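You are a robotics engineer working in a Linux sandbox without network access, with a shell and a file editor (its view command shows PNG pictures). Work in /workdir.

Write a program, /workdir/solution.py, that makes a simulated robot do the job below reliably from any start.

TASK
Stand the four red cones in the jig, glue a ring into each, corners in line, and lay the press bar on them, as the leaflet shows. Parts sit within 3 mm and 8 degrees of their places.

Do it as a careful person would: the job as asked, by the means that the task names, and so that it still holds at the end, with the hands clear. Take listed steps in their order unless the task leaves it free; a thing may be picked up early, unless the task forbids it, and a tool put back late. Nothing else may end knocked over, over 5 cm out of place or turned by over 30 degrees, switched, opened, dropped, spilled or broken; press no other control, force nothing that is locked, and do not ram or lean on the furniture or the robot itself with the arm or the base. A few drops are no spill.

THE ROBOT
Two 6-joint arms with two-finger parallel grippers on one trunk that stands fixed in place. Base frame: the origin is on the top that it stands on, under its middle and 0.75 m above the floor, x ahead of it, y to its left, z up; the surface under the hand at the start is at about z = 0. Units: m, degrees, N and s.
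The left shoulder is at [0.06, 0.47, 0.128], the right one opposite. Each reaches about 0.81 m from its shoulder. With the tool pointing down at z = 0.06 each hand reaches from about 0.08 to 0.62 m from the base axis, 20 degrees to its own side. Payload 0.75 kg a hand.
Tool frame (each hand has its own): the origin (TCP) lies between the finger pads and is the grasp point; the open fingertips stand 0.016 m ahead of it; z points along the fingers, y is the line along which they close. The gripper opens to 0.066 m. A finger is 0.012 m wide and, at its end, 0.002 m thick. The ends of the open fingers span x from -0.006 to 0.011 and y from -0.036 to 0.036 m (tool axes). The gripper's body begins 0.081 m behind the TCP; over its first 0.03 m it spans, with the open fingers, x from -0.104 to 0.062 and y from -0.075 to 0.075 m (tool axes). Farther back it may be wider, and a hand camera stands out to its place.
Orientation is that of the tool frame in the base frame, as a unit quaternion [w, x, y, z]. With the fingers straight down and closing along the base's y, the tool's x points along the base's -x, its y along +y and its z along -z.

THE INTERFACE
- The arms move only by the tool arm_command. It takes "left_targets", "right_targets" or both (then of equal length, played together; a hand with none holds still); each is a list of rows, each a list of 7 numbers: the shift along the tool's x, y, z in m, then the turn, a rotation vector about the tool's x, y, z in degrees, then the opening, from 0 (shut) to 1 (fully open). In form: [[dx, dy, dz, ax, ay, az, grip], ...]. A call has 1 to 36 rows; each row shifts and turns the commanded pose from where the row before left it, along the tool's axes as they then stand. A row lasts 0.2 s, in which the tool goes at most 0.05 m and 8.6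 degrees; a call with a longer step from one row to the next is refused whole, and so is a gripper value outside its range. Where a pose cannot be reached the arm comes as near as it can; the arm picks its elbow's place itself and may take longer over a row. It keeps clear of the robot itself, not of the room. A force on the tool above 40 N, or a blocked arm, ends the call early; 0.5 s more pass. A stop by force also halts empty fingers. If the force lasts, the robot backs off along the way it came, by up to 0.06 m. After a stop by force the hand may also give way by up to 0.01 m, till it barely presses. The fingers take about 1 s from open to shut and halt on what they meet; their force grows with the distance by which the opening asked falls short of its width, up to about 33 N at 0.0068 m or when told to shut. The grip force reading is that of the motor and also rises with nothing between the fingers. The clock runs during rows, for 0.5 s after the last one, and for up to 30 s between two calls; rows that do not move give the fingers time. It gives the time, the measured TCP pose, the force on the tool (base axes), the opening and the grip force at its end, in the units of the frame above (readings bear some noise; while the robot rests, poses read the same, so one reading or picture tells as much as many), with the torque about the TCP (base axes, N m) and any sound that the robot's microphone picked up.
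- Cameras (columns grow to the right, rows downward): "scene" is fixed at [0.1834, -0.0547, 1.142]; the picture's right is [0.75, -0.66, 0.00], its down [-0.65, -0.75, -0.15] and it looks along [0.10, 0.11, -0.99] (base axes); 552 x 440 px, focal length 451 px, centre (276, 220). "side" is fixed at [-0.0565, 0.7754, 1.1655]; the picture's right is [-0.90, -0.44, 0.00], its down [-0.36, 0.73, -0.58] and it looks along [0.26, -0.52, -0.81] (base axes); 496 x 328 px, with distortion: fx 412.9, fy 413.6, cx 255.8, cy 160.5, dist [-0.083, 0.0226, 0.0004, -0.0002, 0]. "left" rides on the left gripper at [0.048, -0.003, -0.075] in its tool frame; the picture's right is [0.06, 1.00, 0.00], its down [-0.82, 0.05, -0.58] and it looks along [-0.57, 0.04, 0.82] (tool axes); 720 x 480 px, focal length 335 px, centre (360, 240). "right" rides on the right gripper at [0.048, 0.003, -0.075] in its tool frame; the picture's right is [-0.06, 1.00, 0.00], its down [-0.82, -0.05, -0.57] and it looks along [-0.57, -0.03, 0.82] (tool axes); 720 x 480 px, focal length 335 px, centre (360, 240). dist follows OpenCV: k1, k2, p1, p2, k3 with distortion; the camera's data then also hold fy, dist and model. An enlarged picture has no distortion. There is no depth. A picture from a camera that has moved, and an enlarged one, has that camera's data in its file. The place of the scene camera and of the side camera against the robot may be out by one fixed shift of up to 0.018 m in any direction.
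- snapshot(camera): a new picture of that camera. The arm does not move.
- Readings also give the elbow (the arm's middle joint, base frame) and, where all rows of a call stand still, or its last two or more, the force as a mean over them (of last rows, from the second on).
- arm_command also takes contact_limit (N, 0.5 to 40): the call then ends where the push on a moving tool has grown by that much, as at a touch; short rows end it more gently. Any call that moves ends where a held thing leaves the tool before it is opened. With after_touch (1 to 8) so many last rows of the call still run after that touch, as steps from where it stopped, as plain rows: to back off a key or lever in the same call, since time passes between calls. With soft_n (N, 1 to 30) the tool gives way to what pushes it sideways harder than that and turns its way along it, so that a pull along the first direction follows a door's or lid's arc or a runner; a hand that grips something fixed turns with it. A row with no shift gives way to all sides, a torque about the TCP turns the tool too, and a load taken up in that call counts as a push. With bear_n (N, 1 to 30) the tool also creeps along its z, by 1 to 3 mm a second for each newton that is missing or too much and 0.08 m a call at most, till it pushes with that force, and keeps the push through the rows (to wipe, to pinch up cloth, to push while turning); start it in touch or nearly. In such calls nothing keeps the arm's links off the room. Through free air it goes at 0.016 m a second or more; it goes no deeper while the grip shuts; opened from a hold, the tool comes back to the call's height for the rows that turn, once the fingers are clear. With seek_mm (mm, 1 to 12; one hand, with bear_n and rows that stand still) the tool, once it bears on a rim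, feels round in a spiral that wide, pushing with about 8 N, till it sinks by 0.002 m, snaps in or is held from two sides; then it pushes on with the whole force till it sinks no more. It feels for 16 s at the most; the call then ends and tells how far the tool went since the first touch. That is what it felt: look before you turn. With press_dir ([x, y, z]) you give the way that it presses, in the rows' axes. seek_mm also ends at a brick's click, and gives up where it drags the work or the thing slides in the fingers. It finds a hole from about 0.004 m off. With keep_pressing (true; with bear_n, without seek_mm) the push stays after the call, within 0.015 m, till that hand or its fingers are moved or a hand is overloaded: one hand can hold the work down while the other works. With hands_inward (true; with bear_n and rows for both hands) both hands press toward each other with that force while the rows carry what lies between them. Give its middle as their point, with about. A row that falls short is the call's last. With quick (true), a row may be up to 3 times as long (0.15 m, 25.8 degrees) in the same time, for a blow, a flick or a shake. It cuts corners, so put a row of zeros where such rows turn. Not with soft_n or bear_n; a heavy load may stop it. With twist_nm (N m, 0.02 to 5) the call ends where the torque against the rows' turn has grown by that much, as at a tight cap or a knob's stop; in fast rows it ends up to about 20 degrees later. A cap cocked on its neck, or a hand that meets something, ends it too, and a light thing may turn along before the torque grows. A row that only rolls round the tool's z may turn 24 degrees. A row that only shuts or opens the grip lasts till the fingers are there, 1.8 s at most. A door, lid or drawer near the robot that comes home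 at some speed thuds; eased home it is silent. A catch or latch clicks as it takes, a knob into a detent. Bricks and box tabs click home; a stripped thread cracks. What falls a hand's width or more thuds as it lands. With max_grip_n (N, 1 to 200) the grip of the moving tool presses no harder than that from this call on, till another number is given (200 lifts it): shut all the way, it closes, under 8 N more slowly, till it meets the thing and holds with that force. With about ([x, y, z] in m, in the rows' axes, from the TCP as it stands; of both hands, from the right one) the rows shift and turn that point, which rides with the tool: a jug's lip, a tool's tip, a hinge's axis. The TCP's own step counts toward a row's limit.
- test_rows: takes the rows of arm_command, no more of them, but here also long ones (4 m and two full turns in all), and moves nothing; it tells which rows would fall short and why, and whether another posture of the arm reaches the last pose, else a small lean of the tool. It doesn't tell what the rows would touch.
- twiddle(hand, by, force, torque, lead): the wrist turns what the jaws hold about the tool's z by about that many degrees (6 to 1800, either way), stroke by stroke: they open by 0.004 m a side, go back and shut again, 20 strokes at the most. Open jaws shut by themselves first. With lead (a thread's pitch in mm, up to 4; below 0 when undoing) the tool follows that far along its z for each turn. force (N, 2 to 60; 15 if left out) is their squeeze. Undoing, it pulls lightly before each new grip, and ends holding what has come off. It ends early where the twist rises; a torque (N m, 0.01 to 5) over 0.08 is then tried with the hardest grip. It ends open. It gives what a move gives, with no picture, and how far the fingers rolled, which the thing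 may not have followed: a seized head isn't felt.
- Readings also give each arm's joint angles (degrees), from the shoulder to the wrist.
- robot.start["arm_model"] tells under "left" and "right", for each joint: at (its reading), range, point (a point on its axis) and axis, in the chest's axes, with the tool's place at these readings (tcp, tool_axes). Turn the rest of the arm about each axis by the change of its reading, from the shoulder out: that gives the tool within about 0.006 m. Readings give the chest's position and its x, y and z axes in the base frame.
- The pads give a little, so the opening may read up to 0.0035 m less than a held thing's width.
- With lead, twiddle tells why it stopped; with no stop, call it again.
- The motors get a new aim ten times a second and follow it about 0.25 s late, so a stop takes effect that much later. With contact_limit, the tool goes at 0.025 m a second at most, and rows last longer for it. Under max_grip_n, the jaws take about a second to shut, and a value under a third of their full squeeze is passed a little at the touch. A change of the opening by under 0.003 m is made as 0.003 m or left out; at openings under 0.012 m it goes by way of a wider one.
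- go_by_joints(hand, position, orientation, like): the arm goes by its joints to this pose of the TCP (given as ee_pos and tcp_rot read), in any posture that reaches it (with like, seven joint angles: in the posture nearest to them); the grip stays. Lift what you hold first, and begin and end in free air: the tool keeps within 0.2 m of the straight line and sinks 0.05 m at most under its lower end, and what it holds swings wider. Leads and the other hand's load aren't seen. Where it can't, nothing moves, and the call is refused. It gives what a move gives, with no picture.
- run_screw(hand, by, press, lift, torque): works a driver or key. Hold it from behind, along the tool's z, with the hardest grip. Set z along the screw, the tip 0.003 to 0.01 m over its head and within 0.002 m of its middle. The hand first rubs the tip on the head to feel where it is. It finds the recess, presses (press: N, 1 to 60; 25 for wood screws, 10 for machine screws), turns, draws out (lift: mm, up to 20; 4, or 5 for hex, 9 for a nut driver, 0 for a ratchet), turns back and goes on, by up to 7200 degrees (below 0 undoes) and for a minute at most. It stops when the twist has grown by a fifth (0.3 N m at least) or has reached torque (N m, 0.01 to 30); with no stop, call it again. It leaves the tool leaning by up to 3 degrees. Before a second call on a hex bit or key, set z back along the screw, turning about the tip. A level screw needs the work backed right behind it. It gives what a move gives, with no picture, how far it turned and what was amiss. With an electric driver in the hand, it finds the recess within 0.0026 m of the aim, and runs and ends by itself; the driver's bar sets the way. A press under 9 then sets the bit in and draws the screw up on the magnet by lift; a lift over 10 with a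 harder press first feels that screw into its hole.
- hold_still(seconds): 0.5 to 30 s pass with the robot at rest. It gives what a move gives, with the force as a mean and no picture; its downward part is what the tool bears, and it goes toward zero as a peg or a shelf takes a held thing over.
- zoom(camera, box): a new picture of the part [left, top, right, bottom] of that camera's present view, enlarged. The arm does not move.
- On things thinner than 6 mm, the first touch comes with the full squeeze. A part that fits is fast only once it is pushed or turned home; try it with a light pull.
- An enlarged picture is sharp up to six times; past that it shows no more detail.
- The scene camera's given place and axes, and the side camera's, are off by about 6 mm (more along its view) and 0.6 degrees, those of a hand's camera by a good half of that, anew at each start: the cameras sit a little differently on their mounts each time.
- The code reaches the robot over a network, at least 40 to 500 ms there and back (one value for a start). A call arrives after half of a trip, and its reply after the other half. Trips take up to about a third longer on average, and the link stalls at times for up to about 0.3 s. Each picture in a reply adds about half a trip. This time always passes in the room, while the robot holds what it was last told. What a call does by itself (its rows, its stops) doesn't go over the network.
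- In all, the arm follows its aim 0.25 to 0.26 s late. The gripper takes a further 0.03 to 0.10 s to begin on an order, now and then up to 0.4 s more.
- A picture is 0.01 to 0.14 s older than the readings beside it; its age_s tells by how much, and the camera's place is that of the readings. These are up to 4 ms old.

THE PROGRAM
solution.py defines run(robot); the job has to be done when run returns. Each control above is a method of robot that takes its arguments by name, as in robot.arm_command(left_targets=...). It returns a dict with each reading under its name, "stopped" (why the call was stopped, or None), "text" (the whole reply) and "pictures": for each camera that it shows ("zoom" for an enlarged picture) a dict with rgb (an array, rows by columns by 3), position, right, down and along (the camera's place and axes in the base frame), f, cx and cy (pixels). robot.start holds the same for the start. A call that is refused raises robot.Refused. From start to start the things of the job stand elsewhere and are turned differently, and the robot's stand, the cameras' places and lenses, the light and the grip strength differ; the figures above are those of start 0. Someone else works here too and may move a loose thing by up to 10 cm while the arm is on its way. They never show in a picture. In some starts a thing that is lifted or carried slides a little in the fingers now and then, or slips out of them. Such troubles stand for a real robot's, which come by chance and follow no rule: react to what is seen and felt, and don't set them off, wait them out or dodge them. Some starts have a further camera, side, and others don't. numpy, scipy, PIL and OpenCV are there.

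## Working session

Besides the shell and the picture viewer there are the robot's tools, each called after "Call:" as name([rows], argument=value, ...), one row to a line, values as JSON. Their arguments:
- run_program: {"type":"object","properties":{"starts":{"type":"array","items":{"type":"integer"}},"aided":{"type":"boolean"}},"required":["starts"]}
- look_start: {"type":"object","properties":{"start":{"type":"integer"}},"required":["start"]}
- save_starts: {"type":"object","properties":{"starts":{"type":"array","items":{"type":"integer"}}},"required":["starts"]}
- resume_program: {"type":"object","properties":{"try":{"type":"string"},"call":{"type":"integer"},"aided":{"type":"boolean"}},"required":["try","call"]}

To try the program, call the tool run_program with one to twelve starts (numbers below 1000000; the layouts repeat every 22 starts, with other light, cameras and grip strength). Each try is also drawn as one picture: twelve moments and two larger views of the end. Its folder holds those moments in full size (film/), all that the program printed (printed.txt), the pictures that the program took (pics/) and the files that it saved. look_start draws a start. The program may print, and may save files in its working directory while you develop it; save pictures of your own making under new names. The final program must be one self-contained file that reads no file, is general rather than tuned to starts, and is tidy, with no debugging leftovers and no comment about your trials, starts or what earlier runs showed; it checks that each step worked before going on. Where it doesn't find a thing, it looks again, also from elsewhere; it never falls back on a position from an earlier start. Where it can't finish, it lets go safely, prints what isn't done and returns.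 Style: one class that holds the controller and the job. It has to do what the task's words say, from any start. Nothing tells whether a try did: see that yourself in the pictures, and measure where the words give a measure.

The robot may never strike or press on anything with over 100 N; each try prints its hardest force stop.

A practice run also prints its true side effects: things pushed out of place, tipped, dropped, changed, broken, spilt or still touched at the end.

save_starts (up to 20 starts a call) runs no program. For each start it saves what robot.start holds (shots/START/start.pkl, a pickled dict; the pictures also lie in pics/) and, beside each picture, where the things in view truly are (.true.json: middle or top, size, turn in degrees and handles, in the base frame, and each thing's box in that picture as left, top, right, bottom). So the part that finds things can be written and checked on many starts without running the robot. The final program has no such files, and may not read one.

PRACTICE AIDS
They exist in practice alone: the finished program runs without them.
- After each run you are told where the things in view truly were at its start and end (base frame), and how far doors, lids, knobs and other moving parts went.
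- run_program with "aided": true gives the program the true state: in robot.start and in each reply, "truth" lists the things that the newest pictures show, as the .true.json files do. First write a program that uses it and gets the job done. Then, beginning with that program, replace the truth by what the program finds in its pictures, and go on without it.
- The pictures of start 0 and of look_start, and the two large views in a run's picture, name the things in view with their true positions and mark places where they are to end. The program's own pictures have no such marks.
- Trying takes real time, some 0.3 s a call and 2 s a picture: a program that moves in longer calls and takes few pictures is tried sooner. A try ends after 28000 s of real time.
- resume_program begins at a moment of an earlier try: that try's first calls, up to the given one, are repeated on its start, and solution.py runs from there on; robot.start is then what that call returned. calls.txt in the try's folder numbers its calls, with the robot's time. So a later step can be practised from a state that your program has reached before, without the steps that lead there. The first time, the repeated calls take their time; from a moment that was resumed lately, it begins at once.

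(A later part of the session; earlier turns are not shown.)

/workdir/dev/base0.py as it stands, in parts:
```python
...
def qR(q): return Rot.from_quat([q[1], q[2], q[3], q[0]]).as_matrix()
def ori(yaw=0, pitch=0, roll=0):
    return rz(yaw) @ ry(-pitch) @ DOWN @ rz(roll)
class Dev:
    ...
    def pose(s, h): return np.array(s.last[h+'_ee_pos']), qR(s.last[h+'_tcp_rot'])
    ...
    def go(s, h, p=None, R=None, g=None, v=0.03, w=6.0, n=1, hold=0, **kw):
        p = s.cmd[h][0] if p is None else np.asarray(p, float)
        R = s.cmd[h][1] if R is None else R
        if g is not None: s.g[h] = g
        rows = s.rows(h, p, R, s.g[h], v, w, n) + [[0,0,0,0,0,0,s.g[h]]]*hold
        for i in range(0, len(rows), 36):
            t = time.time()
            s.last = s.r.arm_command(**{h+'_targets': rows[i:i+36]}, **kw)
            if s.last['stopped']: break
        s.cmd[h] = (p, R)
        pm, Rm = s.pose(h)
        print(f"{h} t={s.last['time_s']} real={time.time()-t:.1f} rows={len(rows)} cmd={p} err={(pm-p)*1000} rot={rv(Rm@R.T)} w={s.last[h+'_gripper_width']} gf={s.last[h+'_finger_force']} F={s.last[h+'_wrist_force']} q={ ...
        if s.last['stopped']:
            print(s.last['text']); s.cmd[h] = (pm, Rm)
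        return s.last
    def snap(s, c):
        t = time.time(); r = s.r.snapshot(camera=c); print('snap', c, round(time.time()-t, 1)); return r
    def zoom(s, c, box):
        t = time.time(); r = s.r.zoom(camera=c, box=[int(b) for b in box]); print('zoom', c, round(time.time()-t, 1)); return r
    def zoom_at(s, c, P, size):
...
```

Call:
run_program(starts=[4], aided=true)

```text
start 4: the program ran to its end; ended at 31 s after 16 calls; force stops 0; side effects: none; picture: runs/004_start4/film.png
truly, at the start (base frame, m): red cone middle [0.27, 0.284, 0.018], turned 95.0 degrees; cream ring middle [0.13, -0.001, 0.008], turned -94.0 degrees; red cone middle [0.27, 0.396, 0.018], turned 86.0 degrees; cream ring middle [0.151, -0.349, 0.008], turned 12.0 degrees; red cone middle [0.4, 0.286, 0.018], turned 84.0 degrees; cream ring middle [0.25, -0.361, 0.008], turned 41.0 degrees; red cone middle [0.4, 0.394, 0.018], turned 93.0 degrees; cream ring middle [0.337, -0.492, 0.008], turned 22.0 degrees; press bar middle [0.412, -0.024, 0.024], turned -96.0 degrees; gel glue bottle middle [0.447, -0.332, 0.054], turned -122.0 degrees
truly, at the end (base frame, m): red cone middle [0.27, 0.284, 0.018], turned 95.0 degrees; cream ring middle [0.13, -0.001, 0.008], turned -94.0 degrees; red cone middle [0.27, 0.396, 0.018], turned 86.0 degrees; cream ring middle [0.151, -0.349, 0.008], turned 12.0 degrees; red cone middle [0.4, 0.286, 0.018], turned 84.0 degrees; cream ring middle [0.25, -0.361, 0.008], turned 41.0 degrees; red cone middle [0.4, 0.394, 0.018], turned 93.0 degrees; cream ring middle [0.337, -0.492, 0.008], turned 22.0 degrees; press bar middle [0.412, -0.024, 0.024], turned -96.0 degrees; gel glue bottle middle [0.447, -0.332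, 0.054], turned -122.0 degrees; brown roof middle [0.323, 0.756, 0.05], turned -60.0 degrees; leaflet middle [0.628, 0.013, 0.133], turned -89.0 degrees; grey battlement middle [0.228, 0.775, 0.029], turned -90.0 degrees
 turn about the tool's z of: [140.0, -200.0]
chest position: [-0.0, 0.0001, 0.1281]
chest axes: [[1.0, 0.0, 0.0], [0.0, 1.0, 0.0], [0.0, 0.0, 1.0]]
dict_keys(['stopped', 'text', 'time_s', 'left_ee_pos', 'left_tcp_rot', 'left_wrist_force', 'left_moment', 'left_gripper_width', 'left_finger_force', 'left_joint angles', 'left_elbow', 'right_ee_pos', 'right_tcp_rot', 'right_wrist_force', 'right_moment', 'right_gripper_width', 'right_finger_force', 'right_joint angles', 'right_elbow', "right joints allow a turn about the tool's z of", 'chest position', 'chest axes', 'truth', 'pictures'])
right t=4.3 real=1.4 rows=4 cmd=[ 0.23  -0.361  0.1  ] err=[ 4.1 -2.8  1.5] rot=[ 0.     -0.573  -0.1146] w=0.0659 gf=0.1 F=[0.8, -0.6, 3.6] q=[31.7, -24.6, 0.0, 139.1, -0.3, 65.0, 31.8] pics=[] stop=None
right t=6.2 real=1.4 rows=4 cmd=[ 0.24  -0.361  0.05 ] err=[-1.9 -2.5  0.3] rot=[-0.5444 -0.1898  0.2124] w=0.0659 gf=0.1 F=[-4.6, -1.6, -0.1] q=[23.8, -3.9, 0.0, 134.0, 7.9, 68.5, 19.6] pics=[] stop=None
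snap right 1.8
right t=9.6 real=2.2 rows=9 cmd=[ 0.22  -0.361  0.04 ] err=[ 3.2 -0.2  1.9] rot=[ 0.0376 -0.1285 -0.5829] w=0.0659 gf=0.0 F=[3.8, 2.6, -0.8] q=[60.1, -28.9, 0.0, 161.9, -43.2, 39.7, 92.9] pics=[] stop=None
snap right 1.3
right t=12.4 real=1.6 rows=6 cmd=[ 0.38  -0.332  0.08 ] err=[-4.4 -3.8  0.5] rot=[-0.581   0.1962 -0.063 ] w=0.0659 gf=0.0 F=[-3.7, -2.0, 0.2] q=[34.0, -9.3, 0.0, 138.3, -43.5, 28.4, 68.7] pics=[] stop=None
snap right 1.6
right t=15.3 real=1.6 rows=6 cmd=[ 0.28 -0.33  0.2 ] err=[-0.4 -0.2 -7.4] rot=[-0.9167  0.4584 -0.1146] w=0.0659 gf=0.0 F=[-0.5, 1.0, -3.4] q=[32.9, -17.6, 0.0, 115.2, -0.5, 83.3, 33.0] pics=[] stop=None
right t=19.2 real=2.9 rows=15 cmd=[ 0.28 -0.3   0.12] err=[1.8 0.  4.7] rot=[-0.3753 -0.7463  0.0496] w=0.0659 gf=0.0 F=[0.8, 0.7, 3.3] q=[19.7, -21.6, 0.0, 137.4, 32.4, 52.5, -78.0] pics=[] stop=None
snap right 2.7
left t=24.1 real=2.8 rows=16 cmd=[0.47 0.4  0.2 ] err=[-3.3 -3.1 -2.5] rot=[-0.1621  0.8104  0.3242] w=0.0659 gf=0.1 F=[-5.8, 1.1, -2.6] q=[10.1, 11.1, 0.0, 81.5, 0.2, 88.1, -79.7] pics=[] stop=None
left t=27.4 real=2.2 rows=12 cmd=[0.48 0.4  0.1 ] err=[ 1.8 -2.4  4.1] rot=[-0.3384 -0.0597  0.1487] w=0.0659 gf=0.1 F=[0.3, 0.2, 2.1] q=[9.6, 16.6, 0.0, 91.7, 0.3, 71.5, -150.3] pics=[] stop=None
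snap left 1.6
left t=30.0 real=1.4 rows=4 cmd=[0.47 0.4  0.06] err=[-3.  -2.8 -0.4] rot=[ 0.1095  0.4726 -0.0655] w=0.0659 gf=0.0 F=[-6.7, -0.5, -0.6] q=[7.9, 26.6, 0.0, 86.4, 4.5, 81.8, -163.4] pics=[] stop=None
snap left 1.5
```

```bash
cd /workdir; d=$(ls -d runs/* | tail -1); cat $d/printed.txt; ls $d/pics | grep png | tr '\n' ' '; cat $d/calls.txt
```

```text
[{'name': 'red cone', 'centre': [0.27, 0.284, 0.018], 'size': [0.082, 0.071, 0.099], 'yaw': 95.0, 'tilt': 71, 'foot_top_z': [-0.032, 0.067]}, {'name': 'cream ring', 'centre': [0.13, -0.001, 0.008], 'size': [0.067, 0.058, 0.016], 'yaw': -94.0, 'tilt': 0, 'foot_top_z': [0.0, 0.016]}, {'name': 'red cone', 'centre': [0.27, 0.396, 0.018], 'size': [0.082, 0.071, 0.099], 'yaw': 86.0, 'tilt': 71, 'foot_top_z': [-0.032, 0.067]}, {'name': 'cream ring', 'centre': [0.151, -0.349, 0.008], 'size': [0.067, 0.058, 0.016], 'yaw': 12.0, 'tilt': 0, 'foot_top_z': [0.0, 0.016]}, {'name': 'red cone', 'centre': [0.4, 0.286, 0.018], 'size': [0.082, 0.071, 0.099], 'yaw': 84.0, 'tilt': 71, 'foot_top_z': [-0.032, 0.067]}, {'name': 'cream ring', 'centre': [0.25, -0.361, 0.008], 'size': [0.067, 0.058, 0.016], 'yaw': 41.0, 'tilt': 0, 'foot_top_z': [0.0, 0.016]}, {'name': 'red cone', 'centre': [0.4, 0.394, 0.018], 'size': [0.082, 0.071, 0.099], 'yaw': 93.0, 'tilt': 71, 'foot_top_z': [-0.032, 0.067]}, {'name': 'cream ring', 'centre': [0.337, -0.492, 0.008], 'size': [0.067, 0.058, 0.016], 'yaw': 22.0, 'tilt': 0, 'foot_top_z': [0.0, 0.016]}, {'name': 'press bar', 'centre': [0.412, -0.024, 0.024], 'size': [0.456, 0.056, 0.048], 'yaw': -96.0, 'tilt': 0, 'foot_top_z': [0.0, 0.048]}, {'name': 'gel glue bottle', 'centre': [0.447, -0.332, 0.054], 'size': [0.034, 0.023, 0.108], 'yaw': -122.0, 'tilt': 0, 'foot_top_z': [0.0, 0.108]}]
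right t=2.6 real=1.9 rows=9 cmd=[ 0.23  -0.361  0.1  ] err=[ 4.1 -3.   2.4] rot=[ 0.     -0.573  -0.1146] w=0.0659 gf=0.0 F=[0.6, -1.2, 2.4] q=[31.6, -24.7, 0.0, 139.0, -0.3, 65.2, 31.7] pics=[] stop=None
time_s: 2.6
left_ee_pos: [0.2461, 0.3389, 0.3767]
left_tcp_rot: [-0.006, 0.0, 1.0, 0.004]
left_wrist_force: [1.2, -0.6, 1.2]
left_moment: [0.04, -0.01, 0.0]
left_gripper_width: 0.0659
left_finger_force: 0.2
left_joint angles: [35.1, -17.3, 0.0, 78.6, 0.1, 119.6, 35.1]
left_elbow: [0.033, 0.4891, 0.4319]
right_ee_pos: [0.2341, -0.364, 0.1024]
right_tcp_rot: [0.005, 0.001, 1.0, 0.0]
right_wrist_force: [0.6, -1.2, 2.4]
right_moment: [0.01, 0.03, 0.04]
right_gripper_width: 0.0659
right_finger_force: 0.0
right_joint angles: [31.6, -24.7, 0.0, 139.0, -0.3, 65.2, 31.7]
right_elbow: [-0.0011, -0.507, 0.4251]
right joints allow a turn about the tool's z of: [140.0, -200.0]
chest position: [-0.0, 0.0001, 0.1281]
chest axes: [[1.0, 0.0, 0.0], [0.0, 1.0, 0.0], [0.0, 0.0, 1.0]]
dict_keys(['stopped', 'text', 'time_s', 'left_ee_pos', 'left_tcp_rot', 'left_wrist_force', 'left_moment', 'left_gripper_width', 'left_finger_force', 'left_joint angles', 'left_elbow', 'right_ee_pos', 'right_tcp_rot', 'right_wrist_force', 'right_moment', 'right_gripper_width', 'right_finger_force', 'right_joint angles', 'right_elbow', "right joints allow a turn about the tool's z of", 'chest position', 'chest axes', 'truth', 'pictures'])
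right t=4.3 real=1.4 rows=4 cmd=[ 0.23  -0.361  0.1  ] err=[ 4.1 -2.8  1.5] rot=[ 0.     -0.573  -0.1146] w=0.0659 gf=0.1 F=[0.8, -0.6, 3.6] q=[31.7, -24.6, 0.0, 139.1, -0.3, 65.0, 31.8] pics=[] stop=None
right t=6.2 real=1.4 rows=4 cmd=[ 0.24  -0.361  0.05 ] err=[-1.9 -2.5  0.3] rot=[-0.5444 -0.1898  0.2124] w=0.0659 gf=0.1 F=[-4.6, -1.6, -0.1] q=[23.8, -3.9, 0.0, 134.0, 7.9, 68.5, 19.6] pics=[] stop=None
snap right 1.8
right t=9.6 real=2.2 rows=9 cmd=[ 0.22  -0.361  0.04 ] err=[ 3.2 -0.2  1.9] rot=[ 0.0376 -0.1285 -0.5829] w=0.0659 gf=0.0 F=[3.8, 2.6, -0.8] q=[60.1, -28.9, 0.0, 161.9, -43.2, 39.7, 92.9] pics=[] stop=None
snap right 1.3
right t=12.4 real=1.6 rows=6 cmd=[ 0.38  -0.332  0.08 ] err=[-4.4 -3.8  0.5] rot=[-0.581   0.1962 -0.063 ] w=0.0659 gf=0.0 F=[-3.7, -2.0, 0.2] q=[34.0, -9.3, 0.0, 138.3, -43.5, 28.4, 68.7] pics=[] stop=None
snap right 1.6
right t=15.3 real=1.6 rows=6 cmd=[ 0.28 -0.33  0.2 ] err=[-0.4 -0.2 -7.4] rot=[-0.9167  0.4584 -0.1146] w=0.0659 gf=0.0 F=[-0.5, 1.0, -3.4] q=[32.9, -17.6, 0.0, 115.2, -0.5, 83.3, 33.0] pics=[] stop=None
right t=19.2 real=2.9 rows=15 cmd=[ 0.28 -0.3   0.12] err=[1.8 0.  4.7] rot=[-0.3753 -0.7463  0.0496] w=0.0659 gf=0.0 F=[0.8, 0.7, 3.3] q=[19.7, -21.6, 0.0, 137.4, 32.4, 52.5, -78.0] pics=[] stop=None
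snap right 2.7
left t=24.1 real=2.8 rows=16 cmd=[0.47 0.4  0.2 ] err=[-3.3 -3.1 -2.5] rot=[-0.1621  0.8104  0.3242] w=0.0659 gf=0.1 F=[-5.8, 1.1, -2.6] q=[10.1, 11.1, 0.0, 81.5, 0.2, 88.1, -79.7] pics=[] stop=None
left t=27.4 real=2.2 rows=12 cmd=[0.48 0.4  0.1 ] err=[ 1.8 -2.4  4.1] rot=[-0.3384 -0.0597  0.1487] w=0.0659 gf=0.1 F=[0.3, 0.2, 2.1] q=[9.6, 16.6, 0.0, 91.7, 0.3, 71.5, -150.3] pics=[] stop=None
snap left 1.6
left t=30.0 real=1.4 rows=4 cmd=[0.47 0.4  0.06] err=[-3.  -2.8 -0.4] rot=[ 0.1095  0.4726 -0.0655] w=0.0659 gf=0.0 F=[-6.7, -0.5, -0.6] q=[7.9, 26.6, 0.0, 86.4, 4.5, 81.8, -163.4] pics=[] stop=None
snap left 1.5
000_left.png 000_right.png 000_scene.png 000_side.png 005_right.png 007_right.png 010_right.png 014_right.png 018_left.png 020_left.png 1 2.6 s arm_command
2 4.3 s arm_command
3 6.2 s arm_command
4 6.6 s snapshot
5 9.6 s arm_command
6 10.1 s snapshot
7 12.4 s arm_command
8 12.9 s snapshot
9 15.3 s arm_command
10 19.2 s arm_command
11 19.7 s snapshot
12 24.1 s arm_command
13 27.4 s arm_command
14 27.9 s snapshot
15 30.0 s arm_command
16 30.5 s snapshot
```

```bash
cd /workdir; cat > dev/mont.py <<'E'
#!/usr/bin/env python3
"""mont.py out cols scale files..."""
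import sys,cv2,numpy as np,os
out,cols,sc=sys.argv[1],int(sys.argv[2]),float(sys.argv[3])
ims=[]
for f in sys.argv[4:]:
    crop=None
    if ':' in f: f,c=f.split(':'); crop=[int(x) for x in c.split(',')]
    i=cv2.imread(f)
    if crop: i=i[crop[1]:crop[3],crop[0]:crop[2]]
    i=cv2.resize(i,None,fx=sc,fy=sc,interpolation=cv2.INTER_AREA if sc<1 else cv2.INTER_CUBIC)
    i=(255*(i/255.)**0.8).astype(np.uint8)
    cv2.putText(i,os.path.basename(f)[:-4],(3,12),0,0.45,(0,255,255),1); ims.append(i)
H=max(i.shape[0] for i in ims);W=max(i.shape[1] for i in ims)
rows=(len(ims)+cols-1)//cols
M=np.zeros((rows*H,cols*W,3),np.uint8)
for k,i in enumerate(ims): M[k//cols*H:k//cols*H+i.shape[0],k%cols*W:k%cols*W+i.shape[1]]=i
cv2.imwrite(out,M)
E
chmod +x dev/mont.py; p=runs/004_start4/pics; dev/mont.py v/a.png 2 1 $p/005_right.png $p/007_right.png $p/010_right.png $p/014_right.png $p/018_left.png $p/020_left.png
```

```text
(no output)
```

View /workdir/v/a.png

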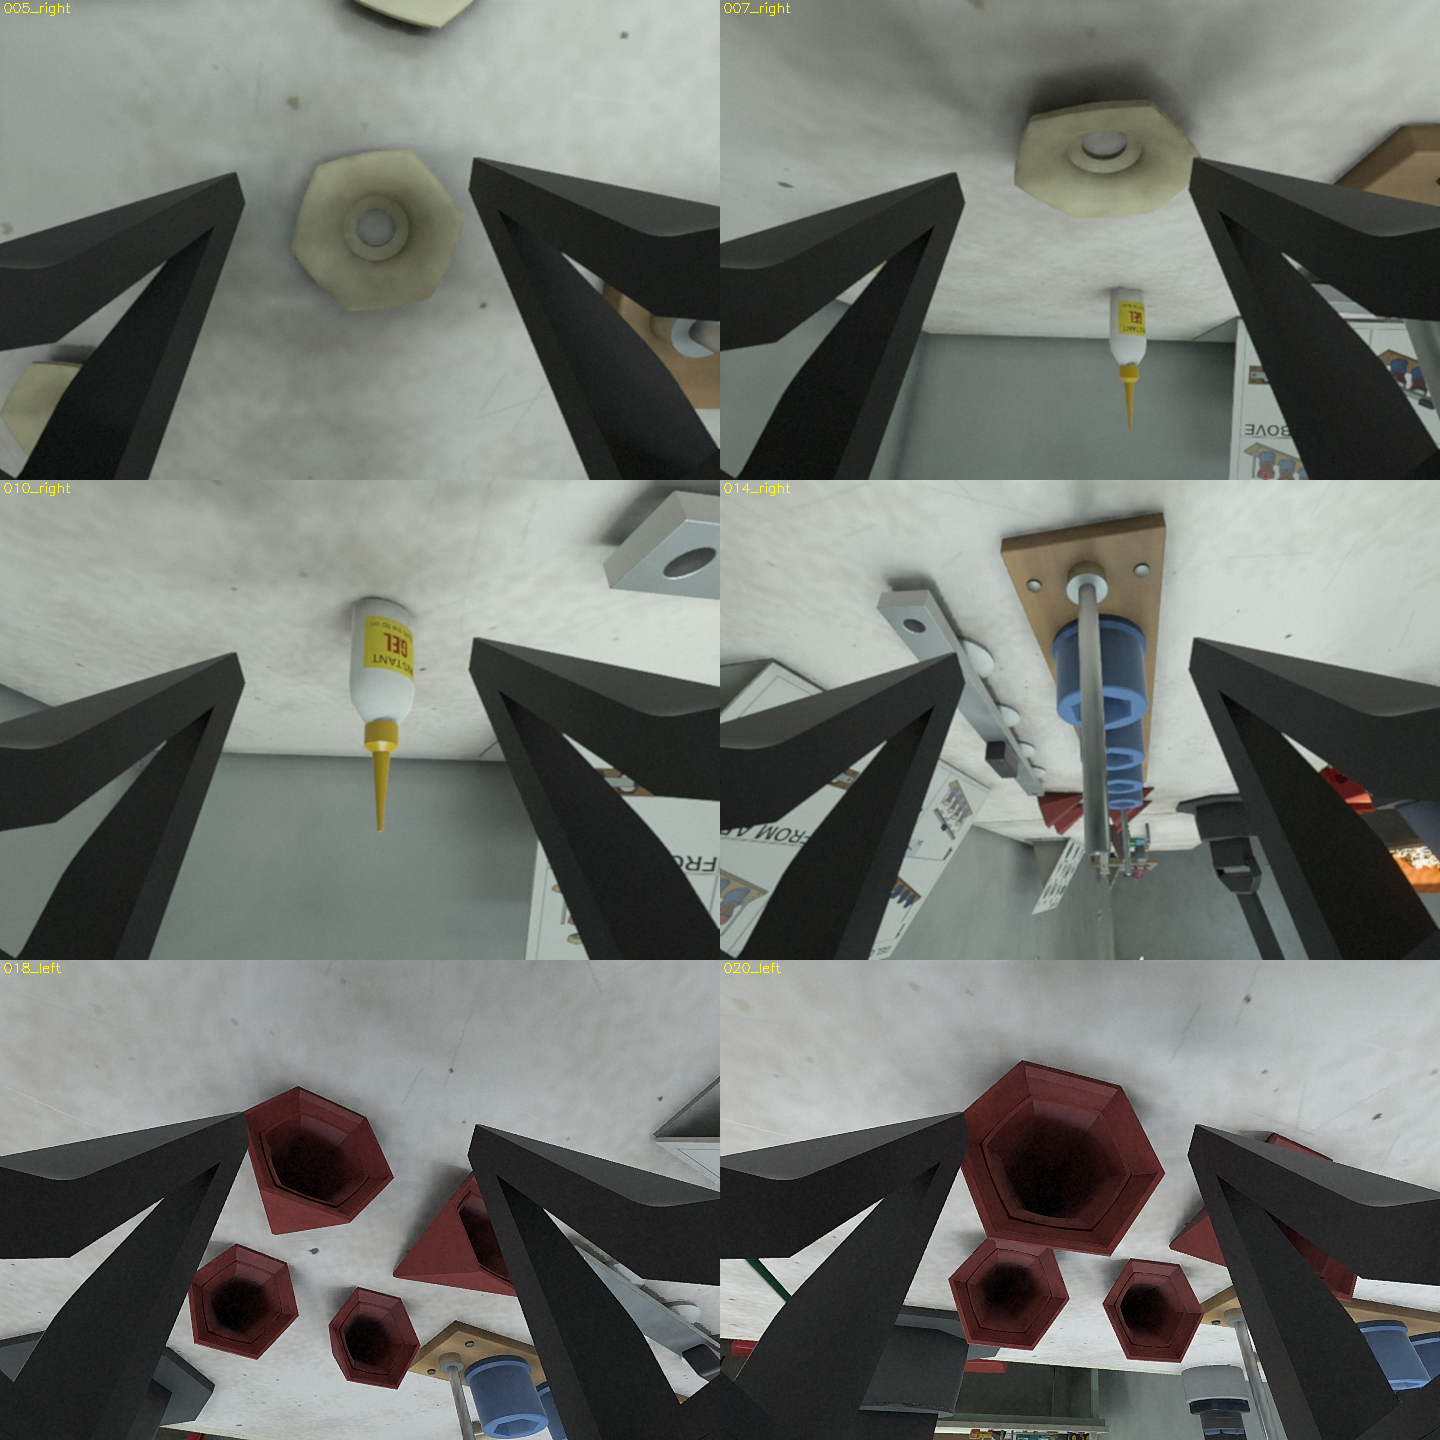

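```bash
cd /workdir; sed -i 's/print(f"{h} t=/P(f"{h} t=/; s/print(.snap., c, round(time.time()-t, 1)); //; s/print(.zoom., c, round(time.time()-t, 1)); //' dev/base0.py; cat >> dev/base0.py <<'E'
    def zoom_hand(s, h, P, size):
        p, R = s.pose(h)
        st = s.r.start; p0, R0 = np.array(st[h+'_ee_pos']), qR(st[h+'_tcp_rot']); c0 = st['pictures'][h]
        T = R @ R0.T
        pos = p + T @ (c0['position']-p0)
        d = np.asarray(P) - pos; z = d @ (T@c0['along'])
        u = 360 + c0['f']*(d@(T@c0['right']))/z; v = 240 + c0['f']*(d@(T@c0['down']))/z
        hw = min(360, size*c0['f']/z/2); hh = hw*2/3
        u = np.clip(u, hw, 720-hw); v = np.clip(v, hh, 480-hh)
        return s.zoom(h, [u-hw, v-hh, u+hw, v+hh])
LOG = []
def P(*a):
    LOG.append(' '.join(str(x) for x in a)); open('log.txt', 'w').write('\n'.join(LOG)+'\n')
E
cat > dev/e2.py <<'E'
def run(robot):
    d = Dev(robot)
    B = np.array([0.447,-0.332,0.03])
    a = 148
    n = np.array([np.cos(np.radians(a)), np.sin(np.radians(a)), 0])
    d.go('right', B+n*0.08+[0,0,0.12], ori(a-180, 30))
    d.go('right', B+n*0.045+[0,0,0.04], ori(a-180, 40))
    d.zoom_hand('right', B, 0.09)
    d.snap('right')
    d.go('right', [0.33,-0.36,0.15], ori(20, 30))
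    d.go('right', B+[-0.05,-0.02,0.03], ori(20, 40))
    d.zoom_hand('right', B, 0.09)
    d.snap('right')
    d.go('right', [0.33,-0.36,0.15], ori(20, 30))
    d.go('right', [0.47,-0.26,0.18], ori(-60, 30))
    d.go('right', [0.46,-0.27,0.08], ori(-90, 35))
    d.zoom_hand('right', B, 0.10)
    d.snap('right')
    d.go('right', [0.47,-0.26,0.2], ori(-60, 30))
    d.go('right', [0.40,-0.46,0.2], ori(-110, 30))
    d.go('right', [0.40,-0.46,0.05], ori(-150, 45))
    d.zoom_hand('right', [0.337,-0.492,0.008], 0.12)
    d.go('right', [0.36,-0.40,0.05], ori(-170, 45))
    d.zoom_hand('right', [0.25,-0.361,0.008], 0.12)
    d.go('left', [0.47, 0.40, 0.2], ori(-90, 0))
    d.go('left', [0.48, 0.40, 0.10], ori(-160, 0))
    d.go('left', [0.48, 0.40, 0.06], ori(-177, 30))
    d.zoom_hand('left', [0.44,0.394,0.035], 0.15)
    d.snap('left')
    d.go('left', [0.48, 0.38, 0.08], ori(-177, -10))
    d.zoom_hand('left', [0.44,0.394,0.035], 0.15)
    d.go('left', [0.48, 0.44, 0.05], ori(-135, 20))
    d.zoom_hand('left', [0.44,0.394,0.035], 0.15)
    d.go('left', [0.43, 0.47, 0.05], ori(-90, 35))
    d.zoom_hand('left', [0.40,0.394,0.035], 0.2)
E
cat dev/base0.py dev/e2.py > solution.py
```

```text
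(no output)
```

Call:
run_program(starts=[4])

```text
start 4: the program ran to its end; ended at 52 s after 30 calls; force stops 0; side effects: none; picture: runs/005_start4/film.png
truly, at the start (base frame, m): red cone middle [0.27, 0.284, 0.018], turned 95.0 degrees; cream ring middle [0.13, -0.001, 0.008], turned -94.0 degrees; red cone middle [0.27, 0.396, 0.018], turned 86.0 degrees; cream ring middle [0.151, -0.349, 0.008], turned 12.0 degrees; red cone middle [0.4, 0.286, 0.018], turned 84.0 degrees; cream ring middle [0.25, -0.361, 0.008], turned 41.0 degrees; red cone middle [0.4, 0.394, 0.018], turned 93.0 degrees; cream ring middle [0.337, -0.492, 0.008], turned 22.0 degrees; press bar middle [0.412, -0.024, 0.024], turned -96.0 degrees; gel glue bottle middle [0.447, -0.332, 0.054], turned -122.0 degrees
truly, at the end (base frame, m): red cone middle [0.27, 0.284, 0.018], turned 95.0 degrees; cream ring middle [0.13, -0.001, 0.008], turned -94.0 degrees; red cone middle [0.27, 0.396, 0.018], turned 86.0 degrees; cream ring middle [0.151, -0.349, 0.008], turned 12.0 degrees; red cone middle [0.4, 0.286, 0.018], turned 84.0 degrees; cream ring middle [0.25, -0.361, 0.008], turned 41.0 degrees; red cone middle [0.4, 0.394, 0.018], turned 93.0 degrees; cream ring middle [0.337, -0.492, 0.008], turned 22.0 degrees; press bar middle [0.412, -0.024, 0.024], turned -96.0 degrees; gel glue bottle middle [0.447, -0.332, 0.054], turned -122.0 degrees
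```

```bash
cd /workdir; d=$(ls -d runs/* | tail -1); ls $d; cut -c1-130 $d/log.txt; dev/mont.py v/a.png 3 0.75 $(ls $d/pics/*zoom.png)
```

```text
calls.txt
film
film.png
log.txt
pics
printed.txt
solution.py
right t=2.8 real=2.0 rows=9 cmd=[ 0.3792 -0.2896  0.15  ] err=[ 1.1438 -5.6935 -0.9   ] rot=[-0.591   0.13   -0.2554] w=0.0659 gf=
right t=4.3 real=1.1 rows=3 cmd=[ 0.4088 -0.3082  0.07  ] err=[1.8622 1.2536 0.1   ] rot=[ 0.2704 -0.227  -0.1152] w=0.0659 gf=0.0
right t=8.4 real=2.1 rows=9 cmd=[ 0.33 -0.36  0.15] err=[1.  1.7 0.4] rot=[-0.3643 -0.1969  0.1604] w=0.0659 gf=0.1 F=[3.2, 1.7, 0
right t=10.2 real=1.2 rows=4 cmd=[ 0.397 -0.352  0.06 ] err=[0.8 2.1 4.9] rot=[-0.4766 -0.4875  0.3854] w=0.0659 gf=0.1 F=[1.2, 1.
right t=13.3 real=1.3 rows=4 cmd=[ 0.33 -0.36  0.15] err=[-0.2 -2.2 -7.1] rot=[-0.5209  0.7353 -0.3022] w=0.0659 gf=0.0 F=[-0.4, -
right t=17.0 real=2.7 rows=14 cmd=[ 0.47 -0.26  0.18] err=[-0.5 -2.3 -2.5] rot=[-0.5226  0.4051  0.493 ] w=0.0659 gf=0.2 F=[-6.5, 
right t=19.2 real=1.9 rows=6 cmd=[ 0.46 -0.27  0.08] err=[ 0.  -0.7  0.7] rot=[-0.4091  0.3252  0.4923] w=0.0659 gf=0.1 F=[-6.1, -
right t=22.8 real=2.2 rows=6 cmd=[ 0.47 -0.26  0.2 ] err=[  1.   -1.7 -11.9] rot=[-1.482   1.4267 -0.8881] w=0.0659 gf=0.1 F=[0.0,
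right t=25.5 real=2.4 rows=9 cmd=[ 0.4  -0.46  0.2 ] err=[ 3.9  2.6 -0.1] rot=[-0.3492  0.5466  0.4031] w=0.0659 gf=0.1 F=[7.4, 1.
right t=28.1 real=1.3 rows=8 cmd=[ 0.4  -0.46  0.05] err=[-3.3  2.3  1.7] rot=[0.0273 0.2648 0.8367] w=0.0659 gf=0.1 F=[-6.4, -0.9
right t=30.3 real=0.9 rows=4 cmd=[ 0.36 -0.4   0.05] err=[ 15.5 -20.9  -1.9] rot=[0.3471 0.5873 6.8894] w=0.0659 gf=0.0 F=[7.1, 1.
left t=35.2 real=2.7 rows=16 cmd=[0.47 0.4  0.2 ] err=[-0.6 -2.3 -3.8] rot=[-0.081   0.7294  0.1621] w=0.0659 gf=0.1 F=[-6.2, 0.5,
left t=38.5 real=2.9 rows=12 cmd=[0.48 0.4  0.1 ] err=[ 1.9 -3.   3.2] rot=[-0.186  -0.2656  0.2816] w=0.0659 gf=0.0 F=[1.6, -0.8,
left t=40.7 real=1.8 rows=6 cmd=[0.48 0.4  0.06] err=[-0.4 -1.8 -1.3] rot=[0.0515 0.1596 0.3079] w=0.0659 gf=0.1 F=[-8.2, 1.0, 0.1
left t=44.5 real=1.9 rows=7 cmd=[0.48 0.38 0.08] err=[ 0.5  1.3 -6.4] rot=[-0.2059  1.162   0.3198] w=0.0659 gf=0.1 F=[7.1, -0.1, 
left t=47.9 real=2.1 rows=9 cmd=[0.48 0.44 0.05] err=[-2.2 -3.3  0.1] rot=[ 0.0208  0.4199 -0.6301] w=0.0659 gf=0.1 F=[-6.7, 0.2, 
left t=51.1 real=2.0 rows=8 cmd=[0.43 0.47 0.05] err=[ 0.7 -2.8 -5.4] rot=[-0.3073  0.7607 -1.0892] w=0.0659 gf=0.1 F=[5.8, 2.2, -
```

View /workdir/v/a.png

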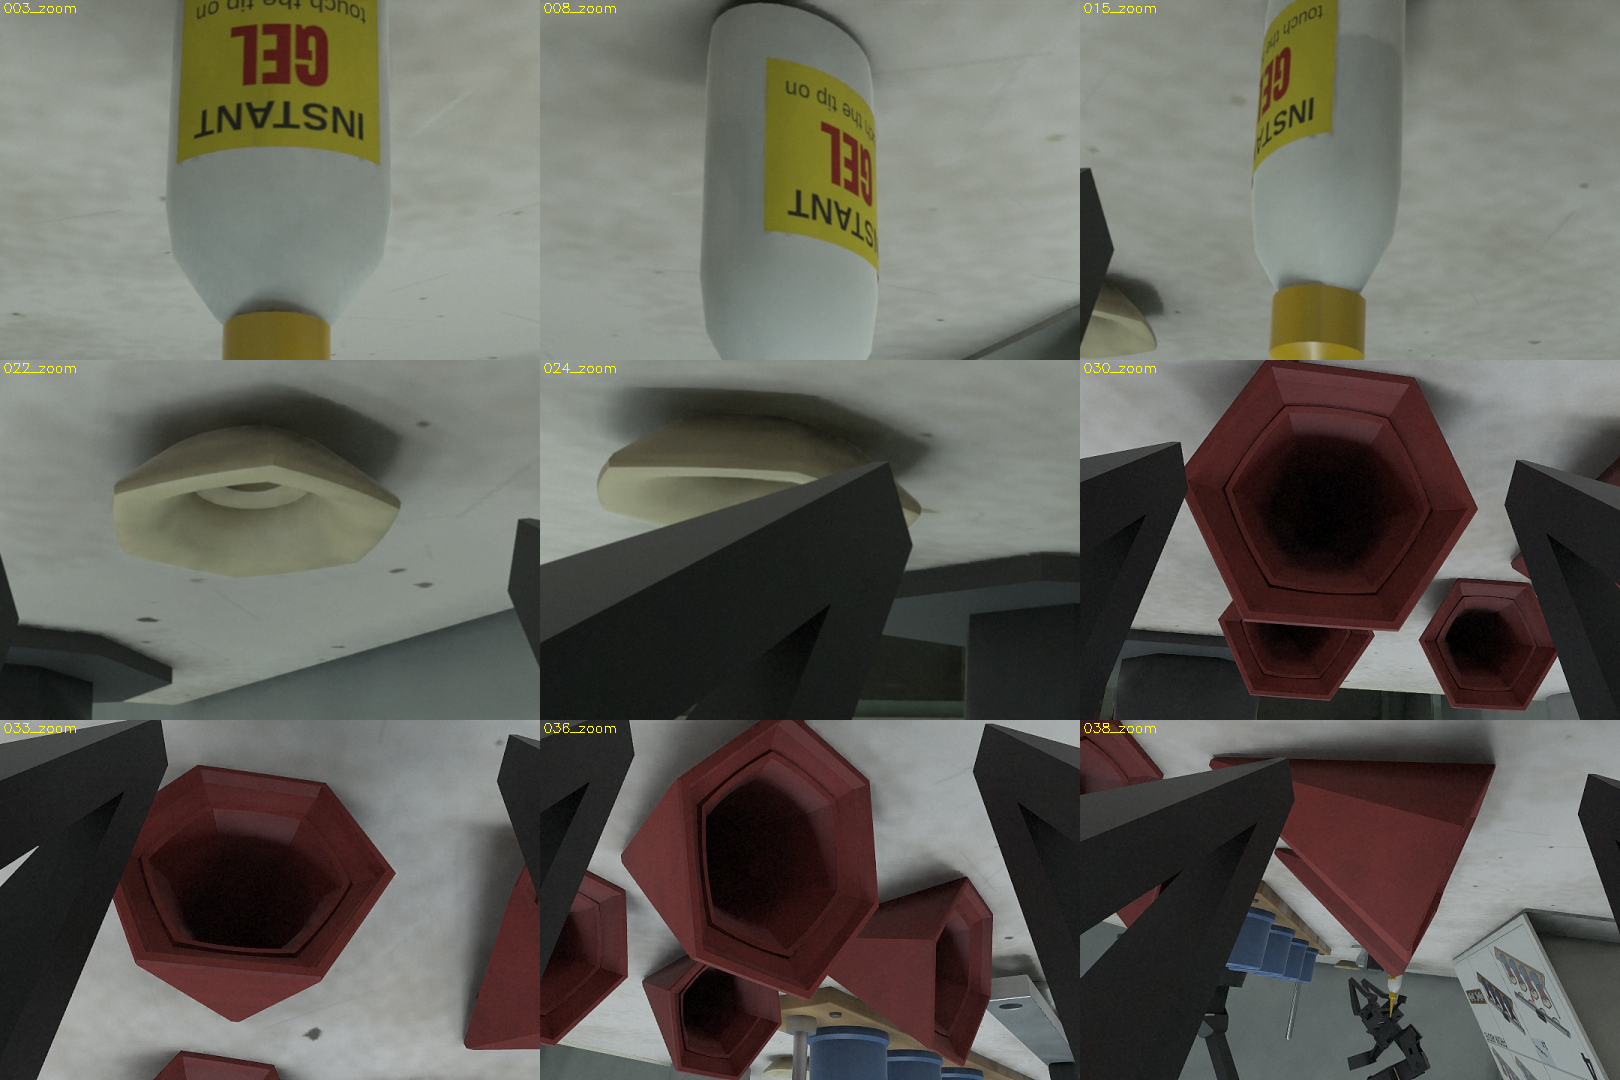

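```bash
cd /workdir; d=runs/005_start4/pics; python3 - <<'E'
import cv2,numpy as np
d='runs/005_start4/pics/'
o=[]
for f in ['030_zoom','033_zoom','036_zoom','022_zoom']:
    i=cv2.imread(d+f+'.png').astype(np.float32)
    if f!='022_zoom':
        g=cv2.GaussianBlur(i[...,2],(0,0),0.7); g=np.clip(g*2.2,0,255); i=np.dstack([g,g,g])
    o.append(i.astype(np.uint8))
cv2.imwrite('v/a.png',np.vstack([np.hstack(o[:2]),np.hstack(o[2:])]))
E
cat $d/030_zoom.json $d/033_zoom.json $d/036_zoom.json $d/022_zoom.json
```

```text
{"position": [0.5575, 0.4052, 0.0989], "right": [0.1052, -0.994, -0.0306], "down": [-0.4123, -0.0716, 0.9082], "along": [-0.905, -0.083, -0.4173], "f": 648.5, "cx": 358.1, "cy": 279.7, "age_s": 0.03}{"position": [0.5152, 0.3864, 0.155], "right": [0.1158, -0.9932, 0.0116], "down": [-0.8938, -0.0991, 0.4374], "along": [-0.4333, -0.0609, -0.8992], "f": 673.9, "cx": 446.5, "cy": 171.6, "age_s": 0.031}{"position": [0.5259, 0.488, 0.1033], "right": [0.7393, -0.673, -0.0236], "down": [-0.3684, -0.4336, 0.8224], "along": [-0.5637, -0.5992, -0.5684], "f": 693.3, "cx": 354.8, "cy": 161.4, "age_s": 0.03}{"position": [0.4727, -0.4163, 0.0698], "right": [0.4708, -0.8814, 0.0391], "down": [-0.1702, -0.0472, 0.9843], "along": [-0.8657, -0.47, -0.1722], "f": 980.7, "cx": 360.0, "cy": 453.7, "age_s": 0.046}
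```

View /workdir/v/a.png

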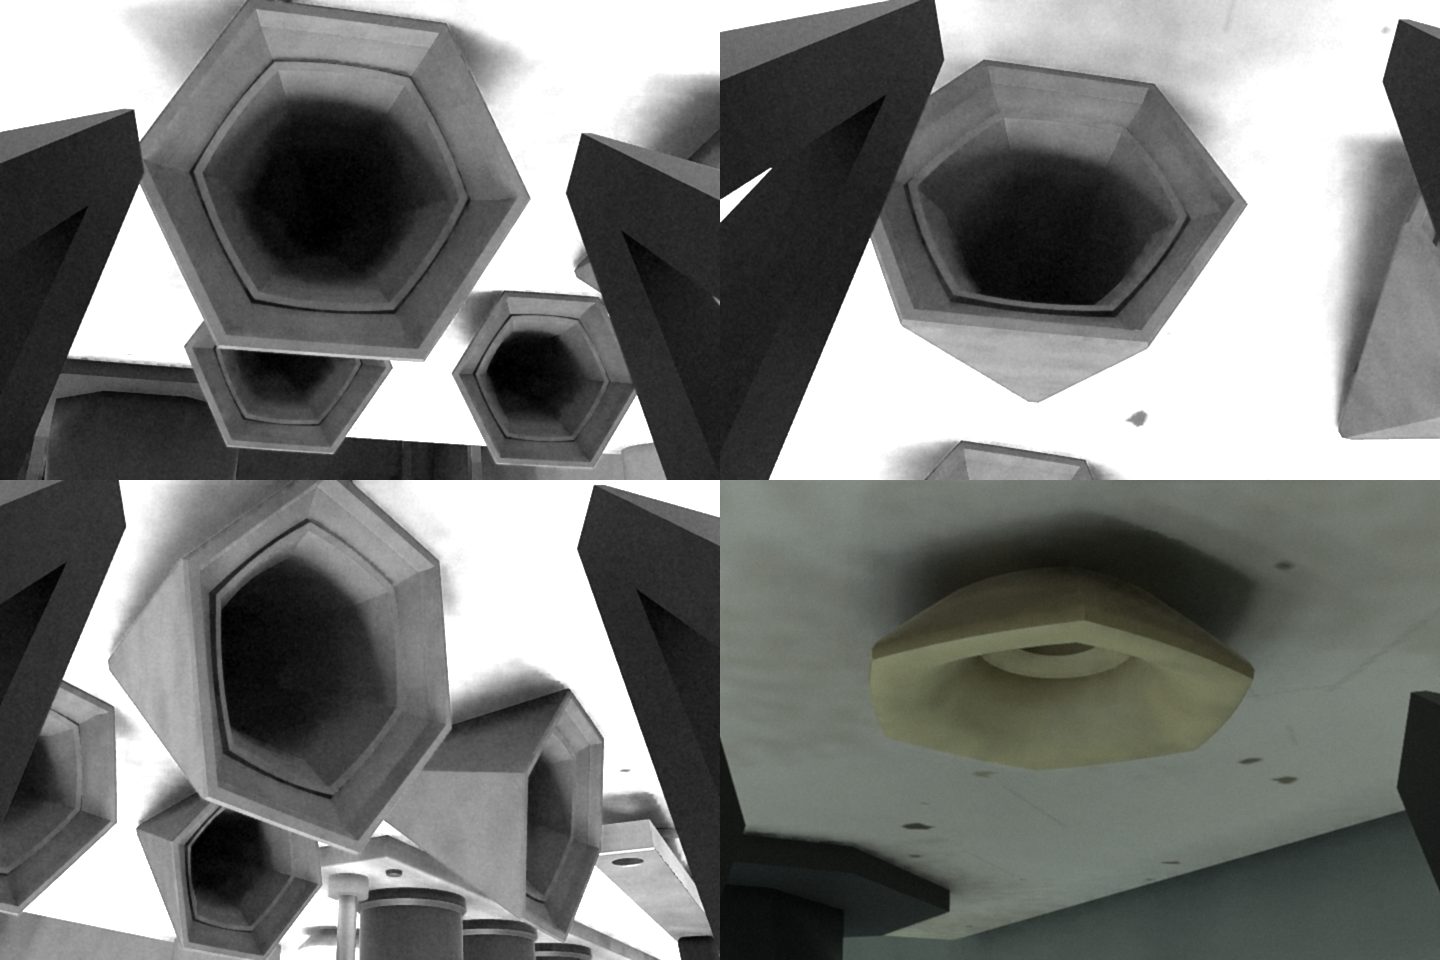

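```bash
cd /workdir; cat > dev/fitcone.py <<'E'
import json,numpy as np
from scipy.optimize import least_squares
from scipy.spatial.transform import Rotation as Rot
np.set_printoptions(precision=2,suppress=True)
d='runs/005_start4/pics/'
N=None
obs={'030':dict(o=[N,(446,23),(529,197),(424,360),(216,349),(140,159)],g=[(273,60),(414,76),(469,198),(396,312),(252,300),(192,172)],s=[(277,68),(410,83),(461,198),(392,305),(257,293),(199,172)],i=[(254,9),(441,32),(517,197),(418,348),(222,338),N]),
'033':dict(o=[(265,60),(435,85),(527,204),(423,342),(182,325),N],g=[N,N,(470,217),(397,317),(228,301),(184,184)],s=[(285,118),(407,133),(456,221),(380,305),(244,292),(198,188)],t=(315,401)),
'036':dict(o=[N,(440,82),(452,246),(359,372),(204,314),(184,80)],g=[(308,40),(392,100),(402,224),(333,318),(224,276),(211,113)],s=[(308,48),(386,102),(395,220),(333,306),(232,268),(221,116)],t=(109,182))}
cams={k:json.load(open(d+k+'_zoom.json')) for k in obs}
# cone frame: z to the mouth, mouth at z=0; world pose
ax=Rot.from_euler('z',3,degrees=True).as_matrix()@Rot.from_euler('y',71,degrees=True).as_matrix()
O=np.array([.4,.394,.018])+ax[:,2]*.0495
ang=np.radians([30,-30,-90,-150,150,90])
def hexp(r,z): return np.c_[r*np.cos(ang),r*np.sin(ang),np.full(6,z)]
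def res(x):
    r=[]
    for n,(k,ob) in enumerate(obs.items()):
        c=cams[k];Rc=np.array([c['right'],c['down'],c['along']]);e=x[5+6*n:11+6*n]
        Rc=Rc@Rot.from_rotvec(e[:3],degrees=True).as_matrix().T;pc=np.array(c['position'])+e[3:]/1000
        def pr(P):
            Q=(P/1000@ax.T+O-pc)@Rc.T;return Q[:,:2]/Q[:,2:]*c['f']+[c['cx'],c['cy']]
        for key,P in dict(o=hexp(41,0),g=hexp(x[0],x[1]),s=hexp(x[2],x[3]),i=hexp(x[4],0)).items():
            if key in ob:
                for u,v in zip(pr(P),ob[key]):
                    if v: r+=list(u-v)
        if 't' in ob: r+=list((pr(np.array([[0,0,-99.]]))[0]-ob['t'])*0.3)
    return np.array(r)
s=least_squares(res,np.r_[32,-15,30,-15,39,np.zeros(18)],loss='soft_l1')
print(s.x[:5],s.x[5:].reshape(3,6),np.abs(s.fun).mean())
E
python3 dev/fitcone.py
```

```text
[30.16 -6.81 27.92 -6.92 38.6 ] [[ 0.1   1.4   4.16  1.85  4.26  6.18]
 [-2.05  1.66  5.48  0.63  6.19  1.83]
 [-2.29  1.82  5.75 -1.87  5.23  3.3 ]] 1.6743241503320039
```

```bash
cd /workdir; cat > dev/e3.py <<'E'
def run(robot):
    d = Dev(robot)
    J = np.array([0.28,-0.02,0.05])
    for y in (0.15,0,-0.15):
        d.zoom_at('scene', [0.33,y-0.02,0.05], 0.3)
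    d.zoom_at('scene', [0.33,-0.02,0.05], 0.55)
    d.zoom_at('side', [0.33,-0.02,0.05], 0.6)
    # right looks at the left gripper
    d.go('left', [0.30,0.15,0.25], ori(0,0))
    d.go('right', [0.30,-0.12,0.34], ori(90,55))
    d.snap('right')
    d.go('left', None, ori(-90,0))
    d.snap('right')
    d.go('left', None, ori(90,0), g=0.3)
    d.snap('right')
    d.go('left', [0.27,0.3,0.3], ori(0,0), g=1)
    for p,o in [([0.25,-0.15,0.25],(0,0)),([0.20,-0.15,0.18],(20,30)),([0.25,-0.05,0.25],(0,-10)),([0.3,-0.2,0.22],(80,0)),([0.36,-0.15,0.18],(0,-20)),([0.2,-0.3,0.15],(50,30))]:
        d.go('right', p, ori(*o)); pickle.dump({k:v for k,v in d.last.items()}, open(f'st{len(LOG)}.pkl','wb')); d.snap('right')
    d.go('right', [0.3,-0.4,0.3], ori(0,0))
    for p,o in [([0.25,0.12,0.25],(0,0)),([0.20,0.1,0.16],(-20,35)),([0.3,0.17,0.22],(-80,0)),([0.36,0.12,0.18],(0,-20))]:
        d.go('left', p, ori(*o)); pickle.dump({k:v for k,v in d.last.items()}, open(f'st{len(LOG)}.pkl','wb')); d.snap('left')
E
cat dev/base0.py dev/e3.py > solution.py
```

```text
(no output)
```

Call:
run_program(starts=[4])

```text
start 4: the program ran to its end; ended at 69 s after 34 calls; force stops 0; side effects: none; picture: runs/006_start4/film.png
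truly, at the start (base frame, m): red cone middle [0.27, 0.284, 0.018], turned 95.0 degrees; cream ring middle [0.13, -0.001, 0.008], turned -94.0 degrees; red cone middle [0.27, 0.396, 0.018], turned 86.0 degrees; cream ring middle [0.151, -0.349, 0.008], turned 12.0 degrees; red cone middle [0.4, 0.286, 0.018], turned 84.0 degrees; cream ring middle [0.25, -0.361, 0.008], turned 41.0 degrees; red cone middle [0.4, 0.394, 0.018], turned 93.0 degrees; cream ring middle [0.337, -0.492, 0.008], turned 22.0 degrees; press bar middle [0.412, -0.024, 0.024], turned -96.0 degrees; gel glue bottle middle [0.447, -0.332, 0.054], turned -122.0 degrees
truly, at the end (base frame, m): red cone middle [0.27, 0.284, 0.018], turned 95.0 degrees; cream ring middle [0.13, -0.001, 0.008], turned -94.0 degrees; red cone middle [0.27, 0.396, 0.018], turned 86.0 degrees; cream ring middle [0.151, -0.349, 0.008], turned 12.0 degrees; red cone middle [0.4, 0.286, 0.018], turned 84.0 degrees; cream ring middle [0.25, -0.361, 0.008], turned 41.0 degrees; red cone middle [0.4, 0.394, 0.018], turned 93.0 degrees; cream ring middle [0.337, -0.492, 0.008], turned 22.0 degrees; press bar middle [0.412, -0.024, 0.024], turned -96.0 degrees; leaflet middle [0.628, 0.013, 0.133], turned -89.0 degrees; gel glue bottle middle [0.447, -0.332, 0.054], turned -122.0 degrees
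time_s: 51.1
left_ee_pos: [0.2692, 0.3006, 0.2974]
left_tcp_rot: [-0.002, 0.001, 1.0, 0.003]
left_wrist_force: [1.0, -0.4, 0.7]
left_moment: [0.05, 0.07, 0.06]
left_gripper_width: 0.0659
left_finger_force: 0.0
left_joint angles: [39.1, -15.5, 0.0, 93.1, -0.1, 102.7, 38.9]
left_elbow: [0.0419, 0.484, 0.4329]
right_ee_pos: [0.2143, -0.2942, 0.1474]
right_tcp_rot: [0.198, -0.383, 0.898, 0.089]
right_wrist_force: [0.1, -2.1, -3.6]
right_moment: [0.05, 0.01, 0.04]
right_gripper_width: 0.0659
right_finger_force: 0.0
right_joint angles: [49.5, -38.9, 0.0, 142.5, -1.1, 51.3, 3.7]
right_elbow: [-0.032, -0.5782, 0.3989]
right joints allow a turn about the tool's z of: [170.0, -180.0]
the right upper arm leant on something, up to 48 N
chest position: [-0.0, 0.0001, 0.1281]
chest axes: [[1.0, -0.0001, 0.0], [0.0001, 1.0, 0.0], [0.0, 0.0, 1.0]]
hardest press of base, trunk or arm so far: 39 N
stops so far: 1
stopped in row 12 (right hand): the arm was blocked (upper arm on something outside); the commanded pose is now the measured one
```

```bash
cd /workdir; d=$(ls -d runs/* | tail -1); grep -v "stop=None" $d/log.txt | cut -c1-200 | head; ls $d/pics/*.png | xargs -n1 basename | tr '\n' ' '; f=($(ls $d/pics/*_right.png | tail -n +2)); dev/mont.py v/a.png 2 1 ${f[0]} ${f[1]} ${f[2]} ${f[4]}; dev/mont.py v/b.png 3 0.7 ${f[@]:3} $(ls $d/pics/*_left.png | tail -n +2 | head -3)
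```

```text
right t=51.1 real=2.6 rows=12 cmd=[ 0.2  -0.3   0.15] err=[14.3  5.8 -2.6] rot=[-3.3616  3.6394 -3.6766] w=0.0659 gf=0.0 F=[0.1, -2.1, -3.6] q=[49.5, -38.9, 0.0, 142.5, -1.1, 51.3, 3.7] pics=[] stop=s
000_left.png 000_right.png 000_scene.png 000_side.png 001_zoom.png 002_zoom.png 003_zoom.png 004_zoom.png 005_zoom.png 009_right.png 012_right.png 015_right.png 019_right.png 021_right.png 024_right.png 026_right.png 029_right.png 031_right.png 035_left.png 038_left.png 040_left.png 043_left.png 
```

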